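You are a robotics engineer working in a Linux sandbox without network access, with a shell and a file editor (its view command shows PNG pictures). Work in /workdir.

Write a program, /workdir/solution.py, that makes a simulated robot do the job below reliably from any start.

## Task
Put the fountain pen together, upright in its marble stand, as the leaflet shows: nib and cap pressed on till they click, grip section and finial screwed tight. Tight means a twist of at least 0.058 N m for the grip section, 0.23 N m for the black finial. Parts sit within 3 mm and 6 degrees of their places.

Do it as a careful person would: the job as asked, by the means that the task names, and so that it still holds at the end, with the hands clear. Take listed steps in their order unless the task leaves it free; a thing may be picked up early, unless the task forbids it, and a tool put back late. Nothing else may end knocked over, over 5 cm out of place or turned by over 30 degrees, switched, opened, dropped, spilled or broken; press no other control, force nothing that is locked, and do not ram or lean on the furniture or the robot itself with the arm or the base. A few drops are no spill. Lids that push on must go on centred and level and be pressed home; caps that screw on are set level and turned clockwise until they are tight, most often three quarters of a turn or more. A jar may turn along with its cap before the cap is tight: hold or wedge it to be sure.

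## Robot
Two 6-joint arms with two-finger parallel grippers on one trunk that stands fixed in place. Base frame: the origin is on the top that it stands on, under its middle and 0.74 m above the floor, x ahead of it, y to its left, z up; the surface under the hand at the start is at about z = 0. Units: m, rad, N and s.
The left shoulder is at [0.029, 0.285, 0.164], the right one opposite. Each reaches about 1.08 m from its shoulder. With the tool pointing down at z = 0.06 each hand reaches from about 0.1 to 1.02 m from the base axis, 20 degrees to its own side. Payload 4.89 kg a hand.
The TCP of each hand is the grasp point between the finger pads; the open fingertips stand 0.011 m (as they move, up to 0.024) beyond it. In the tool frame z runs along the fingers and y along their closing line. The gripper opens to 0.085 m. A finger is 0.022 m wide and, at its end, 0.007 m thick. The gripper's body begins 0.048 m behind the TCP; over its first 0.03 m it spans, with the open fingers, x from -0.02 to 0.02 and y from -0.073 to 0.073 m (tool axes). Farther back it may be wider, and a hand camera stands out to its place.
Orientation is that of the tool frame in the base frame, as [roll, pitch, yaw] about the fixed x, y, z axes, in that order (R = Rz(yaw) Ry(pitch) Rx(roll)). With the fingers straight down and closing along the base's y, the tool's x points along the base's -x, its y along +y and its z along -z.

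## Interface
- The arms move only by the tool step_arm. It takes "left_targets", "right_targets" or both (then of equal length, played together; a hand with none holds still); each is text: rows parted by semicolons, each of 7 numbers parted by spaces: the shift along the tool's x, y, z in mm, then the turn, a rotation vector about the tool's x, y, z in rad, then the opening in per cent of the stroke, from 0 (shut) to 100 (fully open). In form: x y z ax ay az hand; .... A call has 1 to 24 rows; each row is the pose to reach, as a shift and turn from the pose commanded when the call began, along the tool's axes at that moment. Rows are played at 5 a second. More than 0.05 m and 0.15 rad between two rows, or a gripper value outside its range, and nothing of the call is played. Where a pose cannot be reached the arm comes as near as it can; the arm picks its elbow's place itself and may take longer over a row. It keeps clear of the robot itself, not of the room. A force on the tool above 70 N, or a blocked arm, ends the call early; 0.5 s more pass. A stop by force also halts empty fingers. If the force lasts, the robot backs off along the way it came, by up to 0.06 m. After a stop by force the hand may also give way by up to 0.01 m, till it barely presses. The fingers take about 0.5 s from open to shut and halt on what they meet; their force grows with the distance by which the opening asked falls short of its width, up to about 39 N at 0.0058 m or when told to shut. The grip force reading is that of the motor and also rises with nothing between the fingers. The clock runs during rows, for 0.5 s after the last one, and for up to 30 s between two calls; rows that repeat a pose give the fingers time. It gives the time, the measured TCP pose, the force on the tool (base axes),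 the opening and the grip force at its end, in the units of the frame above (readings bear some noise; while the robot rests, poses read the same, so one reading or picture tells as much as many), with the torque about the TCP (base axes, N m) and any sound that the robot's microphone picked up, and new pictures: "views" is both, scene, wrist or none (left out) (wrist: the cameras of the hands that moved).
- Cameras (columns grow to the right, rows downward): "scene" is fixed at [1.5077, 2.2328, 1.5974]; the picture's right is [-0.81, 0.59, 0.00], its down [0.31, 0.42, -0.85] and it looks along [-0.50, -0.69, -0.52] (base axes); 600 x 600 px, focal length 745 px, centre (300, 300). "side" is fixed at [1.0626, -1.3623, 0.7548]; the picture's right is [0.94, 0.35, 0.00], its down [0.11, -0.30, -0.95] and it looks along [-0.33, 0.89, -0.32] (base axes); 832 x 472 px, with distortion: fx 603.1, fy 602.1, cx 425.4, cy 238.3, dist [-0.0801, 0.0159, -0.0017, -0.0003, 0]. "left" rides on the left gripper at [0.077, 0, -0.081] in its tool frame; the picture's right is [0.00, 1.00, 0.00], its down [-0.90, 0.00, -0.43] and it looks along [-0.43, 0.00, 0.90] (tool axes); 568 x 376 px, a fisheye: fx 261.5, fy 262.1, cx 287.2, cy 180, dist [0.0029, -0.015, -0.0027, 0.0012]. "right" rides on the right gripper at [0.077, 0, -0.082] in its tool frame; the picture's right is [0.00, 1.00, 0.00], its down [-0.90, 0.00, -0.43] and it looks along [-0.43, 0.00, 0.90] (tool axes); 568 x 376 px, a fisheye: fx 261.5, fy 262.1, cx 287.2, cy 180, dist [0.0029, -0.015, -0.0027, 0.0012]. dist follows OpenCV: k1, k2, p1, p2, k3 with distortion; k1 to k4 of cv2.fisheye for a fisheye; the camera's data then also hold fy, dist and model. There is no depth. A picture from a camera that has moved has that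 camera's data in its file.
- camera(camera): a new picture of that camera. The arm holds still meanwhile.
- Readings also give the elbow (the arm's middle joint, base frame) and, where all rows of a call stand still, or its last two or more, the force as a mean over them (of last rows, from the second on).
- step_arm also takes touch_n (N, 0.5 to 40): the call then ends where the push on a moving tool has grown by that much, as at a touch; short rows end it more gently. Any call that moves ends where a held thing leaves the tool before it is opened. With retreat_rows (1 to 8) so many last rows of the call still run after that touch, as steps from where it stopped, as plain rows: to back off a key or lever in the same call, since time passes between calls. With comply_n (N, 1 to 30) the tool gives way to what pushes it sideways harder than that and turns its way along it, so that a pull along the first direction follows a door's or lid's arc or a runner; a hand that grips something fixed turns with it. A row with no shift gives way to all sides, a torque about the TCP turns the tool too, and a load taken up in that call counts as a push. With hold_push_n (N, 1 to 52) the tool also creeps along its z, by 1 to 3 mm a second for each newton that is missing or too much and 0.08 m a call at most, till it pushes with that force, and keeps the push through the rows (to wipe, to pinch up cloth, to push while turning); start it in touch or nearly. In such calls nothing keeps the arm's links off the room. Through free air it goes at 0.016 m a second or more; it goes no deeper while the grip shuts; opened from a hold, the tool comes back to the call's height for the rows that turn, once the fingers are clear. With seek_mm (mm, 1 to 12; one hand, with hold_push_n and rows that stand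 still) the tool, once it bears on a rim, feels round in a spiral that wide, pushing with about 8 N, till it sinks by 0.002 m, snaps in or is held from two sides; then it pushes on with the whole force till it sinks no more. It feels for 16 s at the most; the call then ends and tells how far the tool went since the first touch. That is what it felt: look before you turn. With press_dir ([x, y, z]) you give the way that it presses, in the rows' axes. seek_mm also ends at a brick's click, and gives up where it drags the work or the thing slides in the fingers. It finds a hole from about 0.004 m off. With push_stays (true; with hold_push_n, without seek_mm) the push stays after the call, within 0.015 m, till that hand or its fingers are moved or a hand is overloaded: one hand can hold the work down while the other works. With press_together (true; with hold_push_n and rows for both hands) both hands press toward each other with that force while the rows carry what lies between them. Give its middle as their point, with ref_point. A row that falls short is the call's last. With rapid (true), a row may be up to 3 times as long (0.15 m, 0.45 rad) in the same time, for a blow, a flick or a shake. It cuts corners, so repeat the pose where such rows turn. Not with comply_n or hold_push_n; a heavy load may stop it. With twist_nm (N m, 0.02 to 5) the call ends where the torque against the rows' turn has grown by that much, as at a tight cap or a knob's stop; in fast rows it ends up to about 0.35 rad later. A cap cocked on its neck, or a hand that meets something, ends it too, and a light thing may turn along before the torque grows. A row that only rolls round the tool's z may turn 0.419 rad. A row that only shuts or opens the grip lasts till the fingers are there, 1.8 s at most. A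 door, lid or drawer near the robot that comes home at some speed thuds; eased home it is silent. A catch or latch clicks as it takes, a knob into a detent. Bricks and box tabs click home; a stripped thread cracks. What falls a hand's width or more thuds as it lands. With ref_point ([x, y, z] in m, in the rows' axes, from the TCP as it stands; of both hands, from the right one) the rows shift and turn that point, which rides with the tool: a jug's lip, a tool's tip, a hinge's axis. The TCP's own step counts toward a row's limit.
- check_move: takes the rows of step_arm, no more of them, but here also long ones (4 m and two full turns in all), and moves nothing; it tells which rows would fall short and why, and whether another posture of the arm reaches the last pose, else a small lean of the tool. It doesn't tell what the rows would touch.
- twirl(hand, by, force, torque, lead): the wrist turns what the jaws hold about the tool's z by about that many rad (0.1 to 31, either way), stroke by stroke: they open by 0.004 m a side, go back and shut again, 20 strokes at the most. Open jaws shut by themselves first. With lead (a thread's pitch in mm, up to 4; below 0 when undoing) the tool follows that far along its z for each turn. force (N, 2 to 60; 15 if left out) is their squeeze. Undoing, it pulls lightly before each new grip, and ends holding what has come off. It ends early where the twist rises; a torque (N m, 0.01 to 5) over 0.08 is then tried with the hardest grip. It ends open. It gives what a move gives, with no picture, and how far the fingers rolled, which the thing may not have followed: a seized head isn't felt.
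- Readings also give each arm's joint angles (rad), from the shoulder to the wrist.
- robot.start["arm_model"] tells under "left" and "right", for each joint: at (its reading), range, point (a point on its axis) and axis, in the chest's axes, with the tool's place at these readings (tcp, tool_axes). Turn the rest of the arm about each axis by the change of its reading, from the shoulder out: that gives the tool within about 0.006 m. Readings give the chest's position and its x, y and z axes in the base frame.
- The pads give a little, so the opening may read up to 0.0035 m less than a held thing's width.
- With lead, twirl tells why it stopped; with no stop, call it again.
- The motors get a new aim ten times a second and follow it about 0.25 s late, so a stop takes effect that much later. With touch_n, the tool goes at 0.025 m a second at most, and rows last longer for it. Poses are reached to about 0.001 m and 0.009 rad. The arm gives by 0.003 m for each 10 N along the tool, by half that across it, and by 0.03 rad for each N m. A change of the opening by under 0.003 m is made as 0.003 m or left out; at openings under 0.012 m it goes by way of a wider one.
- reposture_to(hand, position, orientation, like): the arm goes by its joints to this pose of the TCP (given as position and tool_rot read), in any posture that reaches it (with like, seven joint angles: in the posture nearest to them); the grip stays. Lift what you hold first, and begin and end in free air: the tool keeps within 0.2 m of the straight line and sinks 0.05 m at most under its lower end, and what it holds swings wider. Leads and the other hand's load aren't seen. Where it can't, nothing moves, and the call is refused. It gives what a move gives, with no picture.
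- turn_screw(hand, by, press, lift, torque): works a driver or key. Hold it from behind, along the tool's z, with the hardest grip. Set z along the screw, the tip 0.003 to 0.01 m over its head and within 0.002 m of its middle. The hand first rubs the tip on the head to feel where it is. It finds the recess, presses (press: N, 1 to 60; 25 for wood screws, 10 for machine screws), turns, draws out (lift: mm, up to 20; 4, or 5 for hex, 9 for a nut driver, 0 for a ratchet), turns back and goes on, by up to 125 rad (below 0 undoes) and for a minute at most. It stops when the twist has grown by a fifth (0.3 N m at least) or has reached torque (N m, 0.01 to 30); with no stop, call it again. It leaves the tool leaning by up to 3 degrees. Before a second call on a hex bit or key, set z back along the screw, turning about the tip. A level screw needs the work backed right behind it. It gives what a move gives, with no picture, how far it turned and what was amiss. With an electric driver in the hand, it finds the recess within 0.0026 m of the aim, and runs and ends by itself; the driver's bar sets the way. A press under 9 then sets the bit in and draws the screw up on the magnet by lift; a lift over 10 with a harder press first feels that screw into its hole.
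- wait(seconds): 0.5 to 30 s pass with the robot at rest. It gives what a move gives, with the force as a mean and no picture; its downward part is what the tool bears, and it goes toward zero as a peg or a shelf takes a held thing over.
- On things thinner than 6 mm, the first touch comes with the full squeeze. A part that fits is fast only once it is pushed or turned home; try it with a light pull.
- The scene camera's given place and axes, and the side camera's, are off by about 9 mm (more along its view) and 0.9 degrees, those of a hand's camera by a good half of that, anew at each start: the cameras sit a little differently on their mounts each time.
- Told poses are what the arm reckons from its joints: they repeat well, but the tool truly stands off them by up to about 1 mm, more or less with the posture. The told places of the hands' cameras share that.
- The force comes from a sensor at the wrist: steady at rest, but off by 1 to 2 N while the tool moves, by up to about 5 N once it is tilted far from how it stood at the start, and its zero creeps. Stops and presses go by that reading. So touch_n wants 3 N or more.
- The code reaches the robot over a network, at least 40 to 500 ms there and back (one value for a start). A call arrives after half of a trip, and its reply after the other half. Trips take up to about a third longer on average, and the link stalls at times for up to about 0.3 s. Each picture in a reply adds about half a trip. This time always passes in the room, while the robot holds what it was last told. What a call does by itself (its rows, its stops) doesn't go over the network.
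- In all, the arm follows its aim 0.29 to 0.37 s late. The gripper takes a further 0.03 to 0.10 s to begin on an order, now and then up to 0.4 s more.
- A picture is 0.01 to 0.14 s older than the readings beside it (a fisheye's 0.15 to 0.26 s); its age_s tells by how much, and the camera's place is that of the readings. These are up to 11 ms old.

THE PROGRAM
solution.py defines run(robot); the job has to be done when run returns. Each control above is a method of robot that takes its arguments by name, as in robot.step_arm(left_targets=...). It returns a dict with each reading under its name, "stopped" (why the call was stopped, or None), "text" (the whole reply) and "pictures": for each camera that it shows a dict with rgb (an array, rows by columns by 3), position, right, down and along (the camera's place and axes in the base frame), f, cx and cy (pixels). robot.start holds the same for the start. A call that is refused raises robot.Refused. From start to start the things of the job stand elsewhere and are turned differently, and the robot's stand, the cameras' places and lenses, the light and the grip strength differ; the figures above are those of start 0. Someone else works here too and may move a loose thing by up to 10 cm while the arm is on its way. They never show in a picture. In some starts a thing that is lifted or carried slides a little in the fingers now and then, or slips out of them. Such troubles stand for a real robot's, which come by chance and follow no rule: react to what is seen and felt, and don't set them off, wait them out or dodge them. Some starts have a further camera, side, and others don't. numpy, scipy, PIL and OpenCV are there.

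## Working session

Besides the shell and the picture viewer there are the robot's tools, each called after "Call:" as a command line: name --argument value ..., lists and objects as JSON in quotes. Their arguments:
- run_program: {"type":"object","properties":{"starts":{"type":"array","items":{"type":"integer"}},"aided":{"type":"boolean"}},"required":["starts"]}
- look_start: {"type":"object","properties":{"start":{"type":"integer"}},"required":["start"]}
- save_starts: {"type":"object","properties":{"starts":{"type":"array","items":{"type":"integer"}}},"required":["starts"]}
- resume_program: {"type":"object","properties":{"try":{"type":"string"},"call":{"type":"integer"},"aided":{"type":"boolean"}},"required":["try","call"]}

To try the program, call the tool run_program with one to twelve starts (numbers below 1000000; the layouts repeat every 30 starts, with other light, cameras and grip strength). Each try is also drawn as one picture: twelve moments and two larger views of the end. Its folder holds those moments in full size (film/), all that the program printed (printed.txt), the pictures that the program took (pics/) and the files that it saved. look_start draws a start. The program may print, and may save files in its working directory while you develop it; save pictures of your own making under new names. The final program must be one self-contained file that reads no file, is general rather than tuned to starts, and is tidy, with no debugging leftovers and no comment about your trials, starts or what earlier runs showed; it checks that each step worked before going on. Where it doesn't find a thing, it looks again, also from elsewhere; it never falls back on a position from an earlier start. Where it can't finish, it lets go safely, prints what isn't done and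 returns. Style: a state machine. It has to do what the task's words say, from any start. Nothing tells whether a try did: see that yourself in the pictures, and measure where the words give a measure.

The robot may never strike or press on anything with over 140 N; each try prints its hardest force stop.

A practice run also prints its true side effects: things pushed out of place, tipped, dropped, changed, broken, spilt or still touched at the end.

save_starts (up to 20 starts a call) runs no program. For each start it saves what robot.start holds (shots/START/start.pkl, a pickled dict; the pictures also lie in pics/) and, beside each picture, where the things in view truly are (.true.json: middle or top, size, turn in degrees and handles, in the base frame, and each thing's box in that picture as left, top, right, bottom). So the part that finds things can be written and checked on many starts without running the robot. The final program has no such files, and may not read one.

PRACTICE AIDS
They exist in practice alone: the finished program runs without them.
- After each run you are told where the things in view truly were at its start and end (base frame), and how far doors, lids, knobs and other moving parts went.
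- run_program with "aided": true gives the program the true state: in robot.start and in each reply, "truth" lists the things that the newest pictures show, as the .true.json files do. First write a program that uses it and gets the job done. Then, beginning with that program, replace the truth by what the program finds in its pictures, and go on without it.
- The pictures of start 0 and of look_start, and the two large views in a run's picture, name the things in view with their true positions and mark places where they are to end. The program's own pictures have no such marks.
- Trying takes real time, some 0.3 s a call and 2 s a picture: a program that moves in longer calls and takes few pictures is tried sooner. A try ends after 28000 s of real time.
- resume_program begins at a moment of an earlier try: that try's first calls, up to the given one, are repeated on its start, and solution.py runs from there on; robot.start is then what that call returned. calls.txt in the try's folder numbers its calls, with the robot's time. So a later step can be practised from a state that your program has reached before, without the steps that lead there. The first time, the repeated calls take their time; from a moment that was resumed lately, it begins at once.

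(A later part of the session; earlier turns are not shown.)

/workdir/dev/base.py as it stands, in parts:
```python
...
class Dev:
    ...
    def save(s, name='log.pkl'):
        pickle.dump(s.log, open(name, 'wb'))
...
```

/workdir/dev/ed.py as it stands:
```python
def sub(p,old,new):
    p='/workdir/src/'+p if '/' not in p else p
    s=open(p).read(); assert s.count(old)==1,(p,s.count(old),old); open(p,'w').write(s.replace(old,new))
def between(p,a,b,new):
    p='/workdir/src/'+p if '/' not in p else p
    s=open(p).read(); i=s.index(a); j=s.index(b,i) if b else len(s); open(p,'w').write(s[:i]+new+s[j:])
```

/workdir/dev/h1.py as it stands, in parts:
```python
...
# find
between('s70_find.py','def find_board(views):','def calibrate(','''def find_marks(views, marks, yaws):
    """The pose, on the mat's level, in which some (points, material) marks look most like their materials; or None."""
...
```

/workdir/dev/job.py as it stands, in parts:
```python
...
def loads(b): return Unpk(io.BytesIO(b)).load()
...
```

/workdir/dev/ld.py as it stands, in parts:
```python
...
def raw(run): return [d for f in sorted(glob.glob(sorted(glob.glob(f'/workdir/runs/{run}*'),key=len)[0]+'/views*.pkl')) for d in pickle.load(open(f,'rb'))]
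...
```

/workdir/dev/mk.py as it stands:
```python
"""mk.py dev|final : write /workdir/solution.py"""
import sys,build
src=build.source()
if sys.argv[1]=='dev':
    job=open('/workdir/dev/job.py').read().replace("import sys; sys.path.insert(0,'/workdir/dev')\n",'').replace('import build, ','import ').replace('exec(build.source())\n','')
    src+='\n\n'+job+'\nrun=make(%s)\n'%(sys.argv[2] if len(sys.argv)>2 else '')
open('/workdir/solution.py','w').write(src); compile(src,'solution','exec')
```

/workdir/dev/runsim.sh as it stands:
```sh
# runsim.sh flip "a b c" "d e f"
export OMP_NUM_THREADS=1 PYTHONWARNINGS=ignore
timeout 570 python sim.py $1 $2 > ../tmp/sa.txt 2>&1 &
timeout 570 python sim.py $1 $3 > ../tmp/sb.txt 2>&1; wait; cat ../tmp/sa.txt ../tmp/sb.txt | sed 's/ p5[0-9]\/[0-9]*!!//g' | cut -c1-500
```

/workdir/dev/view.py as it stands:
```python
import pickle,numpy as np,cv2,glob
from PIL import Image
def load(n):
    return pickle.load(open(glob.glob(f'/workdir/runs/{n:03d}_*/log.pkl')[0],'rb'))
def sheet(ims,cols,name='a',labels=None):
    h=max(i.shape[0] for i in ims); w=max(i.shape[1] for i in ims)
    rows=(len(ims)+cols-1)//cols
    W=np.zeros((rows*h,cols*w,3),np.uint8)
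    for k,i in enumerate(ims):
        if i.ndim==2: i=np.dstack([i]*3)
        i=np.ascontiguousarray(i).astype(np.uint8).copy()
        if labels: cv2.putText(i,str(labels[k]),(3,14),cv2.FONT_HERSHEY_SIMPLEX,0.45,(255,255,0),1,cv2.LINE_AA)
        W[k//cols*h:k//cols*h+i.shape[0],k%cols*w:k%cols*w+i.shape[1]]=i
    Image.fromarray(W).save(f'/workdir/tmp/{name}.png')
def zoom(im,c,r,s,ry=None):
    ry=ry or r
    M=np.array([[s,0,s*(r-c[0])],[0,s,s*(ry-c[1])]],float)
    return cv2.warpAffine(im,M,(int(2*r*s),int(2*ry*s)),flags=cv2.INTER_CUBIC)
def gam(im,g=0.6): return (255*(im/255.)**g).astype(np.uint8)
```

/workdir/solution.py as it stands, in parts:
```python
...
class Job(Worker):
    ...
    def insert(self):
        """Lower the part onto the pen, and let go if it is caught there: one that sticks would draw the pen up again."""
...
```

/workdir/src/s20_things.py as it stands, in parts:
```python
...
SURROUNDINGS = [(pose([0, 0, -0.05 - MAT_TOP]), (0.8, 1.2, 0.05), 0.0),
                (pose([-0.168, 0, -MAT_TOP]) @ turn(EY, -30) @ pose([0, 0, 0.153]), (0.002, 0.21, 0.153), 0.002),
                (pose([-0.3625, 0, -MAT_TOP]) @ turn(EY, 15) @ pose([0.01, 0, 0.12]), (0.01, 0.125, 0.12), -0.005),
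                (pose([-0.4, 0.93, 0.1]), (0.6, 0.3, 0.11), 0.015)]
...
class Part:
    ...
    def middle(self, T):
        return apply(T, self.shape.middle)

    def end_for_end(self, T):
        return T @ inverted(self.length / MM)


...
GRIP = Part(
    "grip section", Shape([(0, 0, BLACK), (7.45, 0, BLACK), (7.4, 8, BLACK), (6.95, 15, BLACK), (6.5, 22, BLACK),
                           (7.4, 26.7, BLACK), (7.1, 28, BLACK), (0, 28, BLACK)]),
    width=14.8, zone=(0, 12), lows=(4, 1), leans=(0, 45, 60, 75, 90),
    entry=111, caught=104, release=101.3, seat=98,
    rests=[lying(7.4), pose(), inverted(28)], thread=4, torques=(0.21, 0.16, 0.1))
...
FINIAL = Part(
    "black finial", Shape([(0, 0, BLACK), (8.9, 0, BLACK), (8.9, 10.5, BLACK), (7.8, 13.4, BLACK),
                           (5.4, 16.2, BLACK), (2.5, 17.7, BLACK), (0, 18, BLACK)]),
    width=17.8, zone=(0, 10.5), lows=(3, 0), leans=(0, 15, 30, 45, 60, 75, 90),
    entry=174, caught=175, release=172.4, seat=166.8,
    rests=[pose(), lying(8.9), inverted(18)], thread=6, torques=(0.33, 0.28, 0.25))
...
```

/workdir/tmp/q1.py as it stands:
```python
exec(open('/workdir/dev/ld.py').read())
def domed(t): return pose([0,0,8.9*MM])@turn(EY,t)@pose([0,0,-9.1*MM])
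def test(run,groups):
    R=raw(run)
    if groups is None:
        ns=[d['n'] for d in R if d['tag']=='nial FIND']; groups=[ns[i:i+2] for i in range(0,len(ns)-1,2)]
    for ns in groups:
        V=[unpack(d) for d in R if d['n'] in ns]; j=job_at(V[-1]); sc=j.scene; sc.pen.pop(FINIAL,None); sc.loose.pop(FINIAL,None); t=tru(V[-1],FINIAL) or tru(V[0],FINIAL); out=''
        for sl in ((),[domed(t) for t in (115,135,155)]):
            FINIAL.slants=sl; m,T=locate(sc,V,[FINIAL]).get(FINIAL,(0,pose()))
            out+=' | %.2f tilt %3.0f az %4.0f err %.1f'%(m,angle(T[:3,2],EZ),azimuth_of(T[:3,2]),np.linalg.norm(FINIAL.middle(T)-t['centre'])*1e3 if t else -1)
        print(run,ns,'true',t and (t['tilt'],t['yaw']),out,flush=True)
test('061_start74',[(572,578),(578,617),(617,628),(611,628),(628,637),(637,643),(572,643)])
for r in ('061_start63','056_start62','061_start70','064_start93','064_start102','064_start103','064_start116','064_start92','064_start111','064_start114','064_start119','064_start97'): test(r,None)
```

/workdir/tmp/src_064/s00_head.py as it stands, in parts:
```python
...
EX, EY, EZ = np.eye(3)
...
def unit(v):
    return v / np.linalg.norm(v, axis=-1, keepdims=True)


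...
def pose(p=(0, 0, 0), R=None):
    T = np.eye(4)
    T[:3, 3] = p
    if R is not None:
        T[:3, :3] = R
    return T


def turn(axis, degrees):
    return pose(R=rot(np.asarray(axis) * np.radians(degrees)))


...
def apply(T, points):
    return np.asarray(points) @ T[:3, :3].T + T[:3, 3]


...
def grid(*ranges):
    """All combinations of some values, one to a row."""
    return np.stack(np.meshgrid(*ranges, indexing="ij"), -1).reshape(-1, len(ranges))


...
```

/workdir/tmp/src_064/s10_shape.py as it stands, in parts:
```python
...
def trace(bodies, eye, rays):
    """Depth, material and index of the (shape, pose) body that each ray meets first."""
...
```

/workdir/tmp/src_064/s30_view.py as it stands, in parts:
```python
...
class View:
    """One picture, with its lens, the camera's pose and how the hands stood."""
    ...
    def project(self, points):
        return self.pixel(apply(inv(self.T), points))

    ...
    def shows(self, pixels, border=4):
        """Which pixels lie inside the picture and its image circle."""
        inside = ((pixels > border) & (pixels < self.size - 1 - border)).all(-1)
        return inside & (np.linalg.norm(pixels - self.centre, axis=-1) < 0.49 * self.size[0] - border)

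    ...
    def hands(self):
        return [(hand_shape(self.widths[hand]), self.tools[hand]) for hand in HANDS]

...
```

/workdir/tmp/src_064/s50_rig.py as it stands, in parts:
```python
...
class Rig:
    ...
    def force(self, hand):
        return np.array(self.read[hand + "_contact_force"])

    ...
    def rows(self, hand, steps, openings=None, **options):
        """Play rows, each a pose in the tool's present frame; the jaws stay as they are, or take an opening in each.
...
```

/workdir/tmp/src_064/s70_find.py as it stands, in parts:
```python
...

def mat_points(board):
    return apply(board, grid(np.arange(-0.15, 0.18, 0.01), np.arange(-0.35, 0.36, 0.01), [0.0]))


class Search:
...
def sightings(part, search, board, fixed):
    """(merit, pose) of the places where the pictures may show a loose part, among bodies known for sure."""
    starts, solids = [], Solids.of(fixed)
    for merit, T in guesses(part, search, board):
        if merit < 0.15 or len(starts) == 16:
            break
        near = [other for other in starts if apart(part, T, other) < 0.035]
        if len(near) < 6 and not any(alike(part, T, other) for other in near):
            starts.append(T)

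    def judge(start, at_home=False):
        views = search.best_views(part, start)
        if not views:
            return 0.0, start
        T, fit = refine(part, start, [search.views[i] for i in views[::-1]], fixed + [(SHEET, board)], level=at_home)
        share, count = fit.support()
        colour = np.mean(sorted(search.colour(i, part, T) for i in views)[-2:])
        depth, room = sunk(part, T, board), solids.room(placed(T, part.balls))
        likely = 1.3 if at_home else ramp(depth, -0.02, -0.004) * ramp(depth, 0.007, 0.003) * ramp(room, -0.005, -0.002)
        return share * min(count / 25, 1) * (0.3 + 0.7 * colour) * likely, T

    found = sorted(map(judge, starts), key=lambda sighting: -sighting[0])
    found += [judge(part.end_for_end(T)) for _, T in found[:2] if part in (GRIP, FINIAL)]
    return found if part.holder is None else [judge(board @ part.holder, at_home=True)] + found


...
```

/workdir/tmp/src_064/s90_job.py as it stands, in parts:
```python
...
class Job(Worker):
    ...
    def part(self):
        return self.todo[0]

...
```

```bash
cd /workdir/dev; cat > ../tmp/e10.py <<'E'
from ed import *
sub('s70_find.py','''    found += [judge(part.end_for_end(T)) for _, T in found[:2] if part in (GRIP, FINIAL)]
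''','''    if part is GRIP:
        found += [judge(part.end_for_end(T)) for _, T in found[:2]]
    if part is FINIAL and found and 0.3 < found[0][0] < 0.8:
        found += [judge(pose(part.middle(found[0][1])) @ way @ pose(-part.shape.middle)) for way in TUMBLES]
''')
sub('s70_find.py','''

def mat_points''','''# The finial is nearly a ball: its colour doesn't tell how it lies, so its edges are tried in all these ways.
TUMBLES = [turn(EZ, azimuth) @ turn(EY, tilt) for tilt, step in ((0, 360), (20, 90), (90, 30), (120, 45), (150, 60), (180, 360))
           for azimuth in range(0, 360, step)]


def mat_points''')
E
PYTHONPATH=. python ../tmp/e10.py; sed -i 's/for sl in ((),\[domed(t) for t in (115,135,155)\]):/for sl in ((),):/; s/FINIAL.slants=sl; /t0=time.time(); /; s/print(run,ns,/print(run,ns,"%.1fs"%(time.time()-t0),/' ../tmp/q1.py; timeout 550 python ../tmp/q1.py
```

```text
061_start74 (572, 578) 1.6s true (129, -23.0)  | 0.75 tilt 122 az   -8 err 0.5
061_start74 (578, 617) 2.1s true (129, -23.0)  | 0.84 tilt 123 az   -8 err 0.4
061_start74 (617, 628) 1.8s true (129, -23.0)  | 0.82 tilt 121 az   -1 err 0.7
061_start74 (611, 628) 1.5s true (129, -23.0)  | 0.79 tilt 122 az   -3 err 1.0
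061_start74 (628, 637) 1.4s true (129, -23.0)  | 0.80 tilt 122 az   -2 err 0.7
061_start74 (637, 643) 1.6s true (129, -23.0)  | 0.67 tilt 122 az   -4 err 0.6
061_start74 (572, 643) 1.4s true (129, -23.0)  | 0.62 tilt 120 az  -42 err 2.0
061_start63 [496, 499] 0.5s true (0, 87.0)  | 0.84 tilt   0 az  122 err 0.6
061_start63 [858, 860] 1.8s true (159, -71.0)  | 0.63 tilt 157 az -132 err 0.9
061_start63 [876, 880] 1.8s true (90, -92.0)  | 0.77 tilt  90 az  178 err 0.2
056_start62 [460, 463] 0.6s true (90, -11.0)  | 0.82 tilt  90 az -101 err 1.4
056_start62 [484, 486] 1.8s true (90, -161.0)  | 0.82 tilt  90 az  110 err 1.0
056_start62 [528, 531] 0.6s true (90, 30.0)  | 0.83 tilt  90 az  120 err 0.8
056_start62 [558, 560] 1.6s true (90, 30.0)  | 0.85 tilt  90 az  120 err 0.8
061_start70 [364, 366] 0.5s true (0, 53.0)  | 0.87 tilt   0 az   88 err 0.5
061_start70 [728, 730] 0.6s true (90, 24.0)  | 0.83 tilt  90 az  -66 err 0.7
064_start93 [387, 389] 0.4s true (0, 87.0)  | 0.90 tilt   0 az  -59 err 0.4
064_start93 [403, 406] 0.7s true (0, 87.0)  | 0.87 tilt   0 az   67 err 0.5
064_start102 [444, 446] 0.3s true (0, 35.0)  | 0.84 tilt   0 az  100 err 0.7
064_start102 [462, 464] 0.7s true (0, 41.0)  | 0.90 tilt   0 az   24 err 0.7
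064_start103 [402, 404] 1.7s true (16, -78.0)  | 0.80 tilt  18 az   -0 err 0.9
064_start103 [416, 418] 0.5s true (0, -78.0)  | 0.89 tilt   0 az   16 err 0.6
064_start116 [408, 410] 1.4s true (17, 46.0)  | 0.87 tilt  21 az   33 err 0.8
064_start116 [424, 426] 0.6s true (0, 46.0)  | 0.88 tilt   0 az -149 err 0.3
064_start92 [380, 384] 0.6s true (0, -90.0)  | 0.86 tilt   0 az  -20 err 0.4
064_start111 [463, 465] 0.6s true (0, 90.0)  | 0.86 tilt   0 az   20 err 0.3
064_start114 [384, 387] 0.8s true (0, 18.0)  | 0.88 tilt   0 az   32 err 0.3
064_start119 [395, 397] 0.3s true (0, -135.0)  | 0.89 tilt   0 az -101 err 0.5
064_start97 [407, 409] 0.5s true (0, -178.0)  | 0.85 tilt   0 az  -96 err 0.8
```

```bash
cd /workdir/dev; python mk.py final; cd ..; wc solution.py; sed -n 1,45p solution.py; grep -n "print(\|open(\|truth\|pickle\|start [0-9]\|TODO" solution.py; python -m pyflakes solution.py 2>&1 | head; awk 'length>135' solution.py | wc -l; python - <<'E'
import ast,re
s=open('/workdir/solution.py').read(); t=ast.parse(s)
names=[n.name for n in ast.walk(t) if isinstance(n,(ast.FunctionDef,ast.ClassDef))]+[x.id for n in t.body if isinstance(n,ast.Assign) for tg in n.targets for x in ast.walk(tg) if isinstance(x,ast.Name)]
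print('unused:',[n for n in set(names) if len(re.findall(r'\b'+n+r'\b',s))<2 and n.upper() not in s.split('State = ')[1][:300]])
E
cd dev; bash runsim.sh 0 "13 3" "26 1" | cut -c1-60,200-
```

```text
  2418  15932 125317 solution.py
"""Puts a fountain pen together, upright in its marble stand, with two arms and their hand cameras.

The order is the leaflet's: barrel, cartridge, band, grip section (screwed), nib (clicked), cap
(clicked), clip and finial (screwed).  Things are found by their colours, and placed exactly by
fitting their shapes to the edges in the pictures.  The state machine is the class Job, at the end.
"""

import collections
import contextlib
import dataclasses
import enum
import functools
import itertools
import re

import cv2
import numpy as np
from scipy.spatial.transform import Rotation

MM = 0.001
EX, EY, EZ = np.eye(3)
HANDS = ("left", "right")
OTHER = {"left": "right", "right": "left"}
SIDE = {"left": 1, "right": -1}


# ---------------------------------------------------------------------------
# Poses, as 4 x 4 matrices
# ---------------------------------------------------------------------------

def unit(v):
    return v / np.linalg.norm(v, axis=-1, keepdims=True)


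def rot(vector):
    return cv2.Rodrigues(np.array(vector, float))[0]


def rotvec(R):
    return Rotation.from_matrix(R[:3, :3]).as_rotvec()


def pose(p=(0, 0, 0), R=None):
    T = np.eye(4)
    T[:3, 3] = p
2413:        print("Not done: " + "; ".join(self.doubts) + "." if self.doubts else "The pen is put together.")
python3.13: No module named pyflakes
3
unused: ['torque', '__post_init__']
13 |rrel L0 a16/78 |idge R0 a11/84 |band R0 a11/88 |tion R90s10/121 rows 3936 37s
3 |rrel L0 a20/72 |idge R0 a11/75 |band R0 a11/101 |tion L90rows 3539 67s
26 |rrel R0 a20/72 |idge R0 a11/63 |band R0 a25/90 |tion R750/119 rows 3846 51s
1 |rrel L0 a16/78 |idge R0 a11/75 |band R0 a11/101 |tion L90119 rows 3411 27s
```

```bash
cd /workdir/dev; grep -n "\.force(\|\.torque(" ../src/*.py job.py sim.py; cat > ../tmp/e11.py <<'E'
from ed import *
between('s50_rig.py','    def force(self, hand):','    def rows(self','')
E
PYTHONPATH=. python ../tmp/e11.py; python mk.py final; rm -rf ../tmp/src_065; cp -r ../src ../tmp/src_065; cp ../solution.py ../tmp/solution_065.py; python -c "
import sys; sys.path.insert(0,'/workdir'); import solution; print(solution.run)"; rm -rf /workdir/__pycache__
```

```text
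<function run at 0x7fdbe656f060>
```

Call:
run_program --starts '[120,121,122,123,124,125,126,127,128,129,130,131]'

```text
start 120: the program ran to its end; ended at 1192 s after 589 calls; force stops 0; side effects: none; picture: runs/065_start120/film.png
truly, at the start (base frame, m): pen barrel middle [0.595, -0.12, 0.053], turned 90.0 degrees; ink cartridge middle [0.595, -0.2, 0.05], turned 90.0 degrees; gold band middle [0.495, -0.12, 0.024], turned 90.0 degrees; pocket clip middle [0.532, -0.096, 0.018], turned 49.0 degrees; grip section middle [0.581, 0.011, 0.016], turned 90.0 degrees; gold nib middle [0.428, 0.156, 0.014], turned 37.0 degrees; teal pen cap middle [0.525, 0.235, 0.019], turned 142.0 degrees; black finial middle [0.622, 0.122, 0.018], turned -46.0 degrees; marble pen stand middle [0.505, 0.0, 0.035], turned 90.0 degrees; fountain pen board middle [0.515, 0.0, 0.03], turned 90.0 degrees; fountain pen leaflet middle [0.239, 0.0, 0.133], turned 90.0 degrees
truly, at the end (base frame, m): pen barrel middle [0.504, 0.0, 0.075], turned 24.0 degrees; ink cartridge middle [0.504, 0.0, 0.084], turned 24.0 degrees; gold band middle [0.504, 0.0, 0.104], turned 22.0 degrees; pocket clip middle [0.506, 0.0, 0.154], turned 90.0 degrees; grip section middle [0.504, 0.0, 0.121], turned -14.0 degrees; teal pen cap middle [0.504, 0.0, 0.145], turned -132.0 degrees; black finial middle [0.504, 0.0, 0.185], turned -37.0 degrees
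The pen is put together.

start 121: the program ran to its end; ended at 1149 s after 567 calls; force stops 0; side effects: none; picture: runs/065_start121/film.png
truly, at the start (base frame, m): pen barrel middle [0.595, -0.17, 0.053], turned 90.0 degrees; ink cartridge middle [0.595, -0.25, 0.05], turned 90.0 degrees; gold band middle [0.495, -0.17, 0.024], turned 90.0 degrees; pocket clip middle [0.424, -0.186, 0.018], turned 99.0 degrees; grip section middle [0.635, -0.06, 0.016], turned 74.0 degrees; gold nib middle [0.578, -0.104, 0.014], turned -60.0 degrees; teal pen cap middle [0.428, -0.007, 0.019], turned 127.0 degrees; black finial middle [0.604, 0.177, 0.018], turned 54.0 degrees; marble pen stand middle [0.505, -0.05, 0.035], turned 90.0 degrees; fountain pen board middle [0.515, -0.05, 0.03], turned 90.0 degrees; fountain pen leaflet middle [0.239, -0.05, 0.133], turned 90.0 degrees
truly, at the end (base frame, m): pen barrel middle [0.505, -0.05, 0.075], turned 135.0 degrees; ink cartridge middle [0.506, -0.051, 0.084], turned 142.0 degrees; gold band middle [0.505, -0.05, 0.104], turned 146.0 degrees; pocket clip middle [0.507, -0.051, 0.154], turned 90.0 degrees; grip section middle [0.505, -0.05, 0.121], turned 100.0 degrees; gold nib middle [0.505, -0.05, 0.146], turned 94.0 degrees; teal pen cap middle [0.505, -0.05, 0.145], turned 168.0 degrees; black finial middle [0.505, -0.05, 0.185], turned 48.0 degrees
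The pen is put together.

start 122: the program ran to its end; ended at 1254 s after 601 calls; force stops 0; side effects: none; picture: runs/065_start122/film.png
truly, at the start (base frame, m): pen barrel middle [0.545, -0.12, 0.053], turned 90.0 degrees; ink cartridge middle [0.545, -0.2, 0.05], turned 90.0 degrees; gold band middle [0.445, -0.12, 0.024], turned 90.0 degrees; pocket clip middle [0.579, 0.088, 0.018], turned 168.0 degrees; grip section middle [0.532, 0.005, 0.016], turned -11.0 degrees; gold nib middle [0.356, 0.203, 0.014], turned -41.0 degrees; teal pen cap middle [0.598, 0.164, 0.019], turned 45.0 degrees; black finial middle [0.453, 0.105, 0.018], turned -90.0 degrees; marble pen stand middle [0.455, 0.0, 0.035], turned 90.0 degrees; fountain pen board middle [0.465, 0.0, 0.03], turned 90.0 degrees; fountain pen leaflet middle [0.189, 0.0, 0.133], turned 90.0 degrees
truly, at the end (base frame, m): pen barrel middle [0.456, 0.0, 0.075], turned -113.0 degrees; ink cartridge middle [0.455, 0.0, 0.084], turned -116.0 degrees; gold band middle [0.456, 0.0, 0.104], turned -116.0 degrees; pocket clip middle [0.457, 0.0, 0.154], turned 89.0 degrees; grip section middle [0.456, 0.0, 0.121], turned -147.0 degrees; gold nib middle [0.456, 0.0, 0.146], turned 80.0 degrees; teal pen cap middle [0.456, 0.0, 0.145], turned 145.0 degrees; black finial middle [0.456, 0.0, 0.185], turned -98.0 degrees
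The pen is put together.

start 123: the program ran to its end; ended at 1268 s after 558 calls; force stops 0; side effects: none; picture: runs/065_start123/film.png
truly, at the start (base frame, m): pen barrel middle [0.545, -0.17, 0.053], turned 90.0 degrees; ink cartridge middle [0.545, -0.25, 0.05], turned 90.0 degrees; gold band middle [0.445, -0.17, 0.024], turned 90.0 degrees; pocket clip middle [0.495, 0.201, 0.018], turned 68.0 degrees; grip section middle [0.549, 0.022, 0.016], turned -28.0 degrees; gold nib middle [0.453, 0.214, 0.014], turned -46.0 degrees; teal pen cap middle [0.548, 0.205, 0.019], turned -32.0 degrees; black finial middle [0.617, 0.124, 0.018], turned 87.0 degrees; marble pen stand middle [0.455, -0.05, 0.035], turned 90.0 degrees; fountain pen board middle [0.465, -0.05, 0.03], turned 90.0 degrees; fountain pen leaflet middle [0.189, -0.05, 0.133], turned 90.0 degrees
truly, at the end (base frame, m): pen barrel middle [0.455, -0.051, 0.075], turned 133.0 degrees; ink cartridge middle [0.456, -0.051, 0.084], turned 125.0 degrees; gold band middle [0.455, -0.051, 0.104], turned 133.0 degrees; pocket clip middle [0.457, -0.051, 0.154], turned 91.0 degrees; grip section middle [0.455, -0.051, 0.121], turned 88.0 degrees; gold nib middle [0.455, -0.051, 0.146], turned 82.0 degrees; teal pen cap middle [0.455, -0.051, 0.145], turned 91.0 degrees; black finial middle [0.455, -0.051, 0.185], turned 82.0 degrees
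The pen is put together.

start 124: the program ran to its end; ended at 1303 s after 552 calls; force stops 0; side effects: none; picture: runs/065_start124/film.png
truly, at the start (base frame, m): pen barrel middle [0.595, -0.07, 0.053], turned 90.0 degrees; ink cartridge middle [0.595, -0.15, 0.05], turned 90.0 degrees; gold band middle [0.495, -0.07, 0.024], turned 90.0 degrees; pocket clip middle [0.681, -0.102, 0.008], turned 96.0 degrees; grip section middle [0.588, 0.115, 0.016], turned 3.0 degrees; gold nib middle [0.655, -0.064, 0.014], turned 47.0 degrees; teal pen cap middle [0.668, 0.219, 0.019], turned -71.0 degrees; black finial middle [0.574, 0.148, 0.018], turned 124.0 degrees; marble pen stand middle [0.505, 0.05, 0.035], turned 90.0 degrees; fountain pen board middle [0.515, 0.05, 0.03], turned 90.0 degrees; fountain pen leaflet middle [0.239, 0.05, 0.133], turned 90.0 degrees
truly, at the end (base frame, m): pen barrel middle [0.505, 0.05, 0.075], turned -126.0 degrees; ink cartridge middle [0.505, 0.049, 0.084], turned -168.0 degrees; gold band middle [0.505, 0.049, 0.104], turned -126.0 degrees; pocket clip middle [0.507, 0.05, 0.154], turned 89.0 degrees; grip section middle [0.505, 0.05, 0.121], turned 117.0 degrees; gold nib middle [0.505, 0.05, 0.146], turned 89.0 degrees; teal pen cap middle [0.505, 0.05, 0.145], turned -175.0 degrees; black finial middle [0.505, 0.05, 0.185], turned 55.0 degrees
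The pen is put together.

start 125: the program ran to its end; ended at 1313 s after 604 calls; force stops 0; side effects: none; picture: runs/065_start125/film.png
truly, at the start (base frame, m): pen barrel middle [0.545, -0.22, 0.053], turned 90.0 degrees; ink cartridge middle [0.545, -0.3, 0.05], turned 90.0 degrees; gold band middle [0.445, -0.22, 0.024], turned 90.0 degrees; pocket clip middle [0.378, -0.048, 0.018], turned -58.0 degrees; grip section middle [0.56, -0.274, 0.016], turned -7.0 degrees; gold nib middle [0.612, -0.313, 0.014], turned -1.0 degrees; teal pen cap middle [0.376, -0.151, 0.019], turned 48.0 degrees; black finial middle [0.527, 0.072, 0.018], turned -41.0 degrees; marble pen stand middle [0.455, -0.1, 0.035], turned 90.0 degrees; fountain pen leaflet middle [0.189, -0.1, 0.133], turned 90.0 degrees; fountain pen board middle [0.465, -0.1, 0.03], turned 90.0 degrees
truly, at the end (base frame, m): pen barrel middle [0.455, -0.1, 0.075], turned 90.0 degrees; ink cartridge middle [0.455, -0.1, 0.084], turned 86.0 degrees; gold band middle [0.455, -0.1, 0.104], turned 90.0 degrees; pocket clip middle [0.456, -0.1, 0.154], turned 91.0 degrees; grip section middle [0.455, -0.1, 0.121], turned 6.0 degrees; teal pen cap middle [0.455, -0.1, 0.145], turned 96.0 degrees; black finial middle [0.455, -0.1, 0.185], turned -29.0 degrees
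The pen is put together.

start 126: the program ran to its end; ended at 1250 s after 550 calls; force stops 0; side effects: none; picture: runs/065_start126/film.png
truly, at the start (base frame, m): pen barrel middle [0.595, -0.07, 0.053], turned 90.0 degrees; ink cartridge middle [0.595, -0.15, 0.05], turned 90.0 degrees; gold band middle [0.495, -0.07, 0.024], turned 90.0 degrees; pocket clip middle [0.448, 0.184, 0.018], turned -130.0 degrees; grip section middle [0.592, 0.106, 0.016], turned 58.0 degrees; gold nib middle [0.538, 0.339, 0.014], turned -41.0 degrees; teal pen cap middle [0.61, 0.22, 0.019], turned 76.0 degrees; black finial middle [0.636, 0.048, 0.018], turned 139.0 degrees; marble pen stand middle [0.505, 0.05, 0.035], turned 90.0 degrees; fountain pen board middle [0.515, 0.05, 0.03], turned 90.0 degrees; fountain pen leaflet middle [0.239, 0.05, 0.133], turned 90.0 degrees
truly, at the end (base frame, m): pen barrel middle [0.506, 0.049, 0.075], turned -147.0 degrees; ink cartridge middle [0.505, 0.049, 0.084], turned -135.0 degrees; pocket clip middle [0.507, 0.05, 0.154], turned 89.0 degrees; grip section middle [0.506, 0.049, 0.121], turned 66.0 degrees; teal pen cap middle [0.506, 0.049, 0.145], turned -19.0 degrees; black finial middle [0.506, 0.049, 0.185], turned 139.0 degrees
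The pen is put together.

start 127: the program ran to its end; ended at 1211 s after 562 calls; force stops 0; side effects: none; picture: runs/065_start127/film.png
truly, at the start (base frame, m): pen barrel middle [0.545, -0.02, 0.053], turned 90.0 degrees; ink cartridge middle [0.545, -0.1, 0.05], turned 90.0 degrees; gold band middle [0.445, -0.02, 0.024], turned 90.0 degrees; pocket clip middle [0.421, 0.276, 0.018], turned -53.0 degrees; grip section middle [0.484, -0.142, 0.016], turned 35.0 degrees; gold nib middle [0.594, 0.282, 0.014], turned 21.0 degrees; teal pen cap middle [0.571, 0.013, 0.019], turned -80.0 degrees; black finial middle [0.393, 0.019, 0.018], turned -178.0 degrees; marble pen stand middle [0.455, 0.1, 0.035], turned 90.0 degrees; fountain pen board middle [0.465, 0.1, 0.03], turned 90.0 degrees; fountain pen leaflet middle [0.189, 0.1, 0.133], turned 90.0 degrees
truly, at the end (base frame, m): pen barrel middle [0.455, 0.1, 0.075], turned -159.0 degrees; ink cartridge middle [0.456, 0.1, 0.084], turned -167.0 degrees; pocket clip middle [0.457, 0.1, 0.154], turned 89.0 degrees; grip section middle [0.455, 0.1, 0.121], turned 96.0 degrees; teal pen cap middle [0.455, 0.1, 0.145], turned -42.0 degrees; black finial middle [0.455, 0.1, 0.185], turned -172.0 degrees
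The pen is put together.

start 128: the program ran to its end; ended at 1180 s after 534 calls; force stops 0; side effects: none; picture: runs/065_start128/film.png
truly, at the start (base frame, m): pen barrel middle [0.595, -0.02, 0.053], turned 90.0 degrees; ink cartridge middle [0.595, -0.1, 0.05], turned 90.0 degrees; gold band middle [0.495, -0.02, 0.024], turned 90.0 degrees; pocket clip middle [0.628, -0.069, 0.018], turned 10.0 degrees; grip section middle [0.589, 0.036, 0.016], turned 48.0 degrees; gold nib middle [0.568, 0.124, 0.014], turned -19.0 degrees; teal pen cap middle [0.65, 0.252, 0.019], turned 37.0 degrees; black finial middle [0.463, 0.333, 0.018], turned -105.0 degrees; marble pen stand middle [0.505, 0.1, 0.035], turned 90.0 degrees; fountain pen board middle [0.515, 0.1, 0.03], turned 90.0 degrees
truly, at the end (base frame, m): pen barrel middle [0.505, 0.1, 0.075], turned -134.0 degrees; ink cartridge middle [0.505, 0.101, 0.084], turned -144.0 degrees; gold band middle [0.505, 0.101, 0.104], turned -136.0 degrees; pocket clip middle [0.507, 0.101, 0.154], turned 91.0 degrees; grip section middle [0.505, 0.1, 0.121], turned 92.0 degrees; gold nib middle [0.505, 0.1, 0.146], turned 93.0 degrees; teal pen cap middle [0.505, 0.1, 0.145], turned 111.0 degrees; black finial middle [0.505, 0.1, 0.185], turned -61.0 degrees
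The pen is put together.

start 129: the program ran to its end; ended at 1041 s after 529 calls; force stops 0; side effects: none; picture: runs/065_start129/film.png
truly, at the start (base frame, m): pen barrel middle [0.595, -0.12, 0.053], turned 90.0 degrees; ink cartridge middle [0.595, -0.2, 0.05], turned 90.0 degrees; gold band middle [0.495, -0.12, 0.024], turned 90.0 degrees; pocket clip middle [0.531, -0.181, 0.018], turned -58.0 degrees; grip section middle [0.423, 0.134, 0.016], turned 0.0 degrees; gold nib middle [0.428, 0.091, 0.014], turned -87.0 degrees; teal pen cap middle [0.631, 0.109, 0.019], turned -65.0 degrees; black finial middle [0.622, 0.263, 0.018], turned -17.0 degrees; marble pen stand middle [0.505, 0.0, 0.035], turned 90.0 degrees; fountain pen board middle [0.515, 0.0, 0.03], turned 90.0 degrees; fountain pen leaflet middle [0.239, 0.0, 0.133], turned 90.0 degrees
truly, at the end (base frame, m): pen barrel middle [0.504, 0.0, 0.075], turned 141.0 degrees; ink cartridge middle [0.504, 0.001, 0.084], turned 139.0 degrees; gold band middle [0.505, 0.0, 0.104], turned 139.0 degrees; pocket clip middle [0.506, 0.0, 0.154], turned 91.0 degrees; grip section middle [0.504, 0.0, 0.121], turned 85.0 degrees; gold nib middle [0.504, 0.0, 0.146], turned 93.0 degrees; teal pen cap middle [0.504, 0.0, 0.145], turned -108.0 degrees; black finial middle [0.504, 0.0, 0.185], turned -26.0 degrees
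The pen is put together.

start 130: the program ran to its end; ended at 1134 s after 511 calls; force stops 0; side effects: none; picture: runs/065_start130/film.png
truly, at the start (base frame, m): pen barrel middle [0.545, -0.07, 0.053], turned 90.0 degrees; ink cartridge middle [0.545, -0.15, 0.05], turned 90.0 degrees; gold band middle [0.445, -0.07, 0.024], turned 90.0 degrees; pocket clip middle [0.471, -0.134, 0.018], turned 142.0 degrees; grip section middle [0.392, 0.005, 0.016], turned 20.0 degrees; gold nib middle [0.404, -0.113, 0.014], turned 65.0 degrees; teal pen cap middle [0.549, 0.325, 0.019], turned 122.0 degrees; black finial middle [0.379, 0.293, 0.018], turned 53.0 degrees; marble pen stand middle [0.455, 0.05, 0.035], turned 90.0 degrees; fountain pen board middle [0.465, 0.05, 0.03], turned 90.0 degrees
truly, at the end (base frame, m): pen barrel middle [0.455, 0.049, 0.075], turned -170.0 degrees; ink cartridge middle [0.456, 0.049, 0.084], turned -178.0 degrees; pocket clip middle [0.457, 0.049, 0.154], turned 92.0 degrees; grip section middle [0.455, 0.049, 0.121], turned 47.0 degrees; teal pen cap middle [0.455, 0.049, 0.145], turned -105.0 degrees; black finial middle [0.455, 0.049, 0.185], turned 55.0 degrees
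The pen is put together.

start 131: the program ran to its end; ended at 1208 s after 574 calls; force stops 0; side effects: none; picture: runs/065_start131/film.png
truly, at the start (base frame, m): pen barrel middle [0.545, -0.22, 0.053], turned 90.0 degrees; ink cartridge middle [0.545, -0.3, 0.05], turned 90.0 degrees; gold band middle [0.445, -0.22, 0.024], turned 90.0 degrees; pocket clip middle [0.537, -0.118, 0.018], turned -72.0 degrees; grip section middle [0.611, -0.074, 0.016], turned 42.0 degrees; gold nib middle [0.362, -0.244, 0.014], turned 42.0 degrees; teal pen cap middle [0.531, 0.204, 0.019], turned 57.0 degrees; black finial middle [0.48, 0.191, 0.018], turned -113.0 degrees; fountain pen leaflet middle [0.189, -0.1, 0.133], turned 90.0 degrees; marble pen stand middle [0.455, -0.1, 0.035], turned 90.0 degrees; fountain pen board middle [0.465, -0.1, 0.03], turned 90.0 degrees
truly, at the end (base frame, m): pen barrel middle [0.455, -0.1, 0.075], turned 160.0 degrees; ink cartridge middle [0.455, -0.099, 0.084], turned 145.0 degrees; gold band middle [0.455, -0.1, 0.104], turned 140.0 degrees; pocket clip middle [0.457, -0.1, 0.154], turned 90.0 degrees; grip section middle [0.455, -0.1, 0.121], turned 52.0 degrees; gold nib middle [0.455, -0.1, 0.146], turned 91.0 degrees; teal pen cap middle [0.455, -0.1, 0.145], turned -55.0 degrees; black finial middle [0.455, -0.1, 0.185], turned -115.0 degrees
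The pen is put together.
```

```bash
cd /workdir; ls runs/065_start122 runs/065_start122/film; ls runs/065_start122/pics | wc -l; ls runs/065_start122/pics | tail -6; ls -t tmp/*.png | head -30; ls pics | head; cat start0/pics/000_scene.json | head -40; ls start0/pics
```

```text
runs/065_start122:
calls.txt
film
film.png
pics
printed.txt
solution.py

runs/065_start122/film:
00_0s.png
01_43s.png
02_107s.png
03_166s.png
04_208s.png
05_309s.png
06_386s.png
07_536s.png
08_665s.png
09_925s.png
10_1089s.png
11_1254s.png
260
634_right.json
634_right.png
649_left.json
649_left.png
650_right.json
650_right.png
tmp/a.png
tmp/r1.png
tmp/n110.png
tmp/n70.png
tmp/n-70.png
tmp/n-110.png
tmp/g286.png
tmp/g106.png
tmp/clip297_-60.png
tmp/clip297_60.png
tmp/clip117_-60.png
tmp/clip117_60.png
tmp/b.png
{"position": [1.5077, 2.2328, 1.5974], "right": [-0.8068, 0.5909, 0.0], "down": [0.307, 0.4192, -0.8544], "along": [-0.5048, -0.6893, -0.5196], "f": 744.6, "cx": 300.0, "cy": 300.0, "age_s": 0.023}000_left.json
000_left.png
000_right.json
000_right.png
000_scene.json
000_scene.png
000_side.json
000_side.png
```

View /workdir/runs/065_start122/film.png

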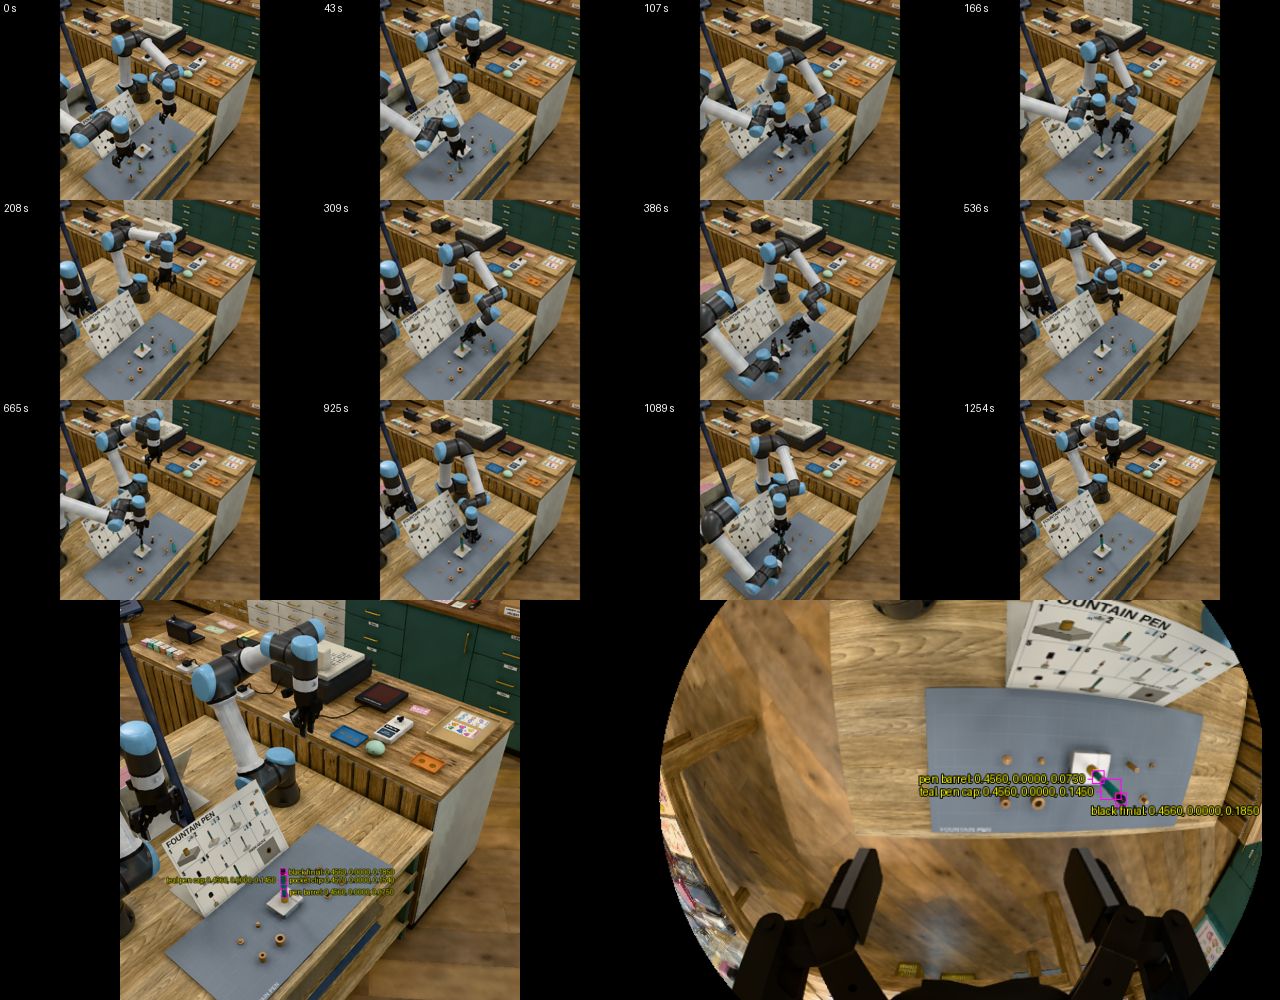

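```bash
cd /workdir; ls tmp/*.png dev/*.png 2>/dev/null | grep -i "leaf\|lf" ; ls runs | head -12; ls runs/002*/ runs/002*/pics | head -40
```

```text
004_start0
005_start0
006_start20
007_start0
008_start0
008_start20
009_start13
009_start19
009_start21
009_start25
009_start4
009_start8ls: cannot access 'runs/002*/': No such file or directory
ls: cannot access 'runs/002*/pics': No such file or directory
```

```bash
cd /workdir; ls tmp/*.png | tr '\n' ' '; for r in 004_start0 005_start0; do ls runs/$r runs/$r/pics | tr '\n' ' ' | cut -c1-900; echo; done; cat runs/004_start0/solution.py | head -30
```

```text
tmp/a.png tmp/b.png tmp/clip117_-60.png tmp/clip117_60.png tmp/clip297_-60.png tmp/clip297_60.png tmp/g106.png tmp/g286.png tmp/n-110.png tmp/n-70.png tmp/n110.png tmp/n70.png tmp/r1.png runs/004_start0: calls.txt film.png log.pkl printed.txt solution.py 

runs/005_start0: calls.txt film.png log.pkl printed.txt solution.py 

import numpy as np, pickle, time
from scipy.spatial.transform import Rotation as Rot
np.set_printoptions(precision=4, suppress=True, linewidth=160)
DOWN = np.diag([-1.0, 1.0, -1.0])
def rv(v): return Rot.from_rotvec(np.asarray(v, float)).as_matrix()
def Rz(a): return rv([0, 0, a])
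def Ry(a): return rv([0, a, 0])
def Rx(a): return rv([a, 0, 0])
def logR(R): return Rot.from_matrix(R).as_rotvec()
rad = np.radians
class Dev:
    def __init__(s, robot):
        s.robot = robot; s.r = dict(robot.start); s.open = {h: round(robot.start[h+'_grip_width']/0.085*100) if robot.start[h+'_grip_width']<0.084 else 100 for h in ('left','right')}; s.log = []
    def pose(s, h):
        return np.array(s.r[h + '_position']), Rot.from_euler('xyz', s.r[h + '_tool_rot']).as_matrix()
    def call(s, name, show=False, **kw):
        r = getattr(s.robot, name)(**kw)
        s.r.update({k: v for k, v in r.items()})
        if show: print('>>', name, {k: v for k, v in kw.items() if 'targets' not in k}, '\n', r['text'])
        elif r.get('stopped'): print('STOPPED', r['stopped'])
        return r
    def rows(s, h, path, **kw):
        p0, R0 = s.pose(h)
        txt = ';'.join('%.2f %.2f %.2f %.4f %.4f %.4f %.1f' % (*(R0.T @ (p - p0) * 1e3), *logR(R0.T @ R), o) for p, R, o in path)
        s.open[h] = path[-1][2]
        return s.call('step_arm', **{h + '_targets': txt}, **kw)
    def goto(s, h, p, R=None, o=None, v=0.04, w=0.13, hold=0, **kw):
        p = np.array(p, float)
        p0, R0 = s.pose(h)
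        R = R0 if R is None else Rls: cannot access 'runs/004_start0/pics': No such file or directory
ls: cannot access 'runs/005_start0/pics': No such file or directory
```

```bash
cd /workdir/dev; cat > ../tmp/q3.py <<'E'
exec(open('/workdir/dev/ld.py').read())
import sys
# leaflet plane: u along y, v down the sheet
cand={k:[] for k in range(12)}
for run in ('064_start92','064_start111','064_start114','064_start81','064_start93','064_start97','064_start103'):
    for d in raw(run):
        if 'SURVEY' in d['tag']: continue
        sc=loads(d['snap'])['scene']; L=sc['site']@SURROUNDINGS[1][0]
        v=View.__new__(View); v.__dict__.update(d)
        for k in range(12):
            c=apply(L,[0.002,-0.21+0.105*(k%4+0.5),0.153-0.04-0.087*(k//4+0.5)]); r=c-v.T[:3,3]
            P=c+grid([0],[-0.055,0,0.055],[-0.05,0,0.05])@L[:3,:3].T
            if (P-v.T[:3,3]).dot(v.T[:3,2]).min()>0.02 and v.shows(v.project(P)).all() and np.isinf(trace(v.hands(),v.T[:3,3],unit(P-v.T[:3,3]))[0]).all():
                cand[k].append((np.linalg.norm(r)/max(-unit(r)@L[:3,0],0.01)**0.7,run,d['n'],d['rgb'],v,P,L,c))
    for k in cand: cand[k]=sorted(cand[k],key=lambda x:x[0])[:1]
rows=[]
for k in range(12):
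    _,run,n,rgb,v,P,L,c=cand[k][0]; print(k,run,n,'%.2f'%_)
    Y,Z=np.meshgrid(np.linspace(-0.058,0.058,464),np.linspace(0.05,-0.05,400)); W=c+np.stack([0*Y,Y,Z],-1)@L[:3,:3].T
    px=v.project(W.reshape(-1,3)).reshape(400,464,2).astype(np.float32); rows.append(cv2.remap(rgb,px[...,0],px[...,1],cv2.INTER_CUBIC))
Image.fromarray(np.vstack([np.hstack(rows[i:i+4]) for i in (0,4,8)])).save('/workdir/tmp/leaflet.png')
E
timeout 550 python ../tmp/q3.py
```

```text
0 064_start97 318 0.41
1 064_start103 313 0.36
2 064_start81 371 0.37
3 064_start93 236 0.41
4 064_start103 513 0.37
5 064_start114 253 0.30
6 064_start114 396 0.31
7 064_start93 240 0.37
8 064_start114 384 0.25
9 064_start114 384 0.19
10 064_start111 368 0.24
11 064_start111 320 0.20
```

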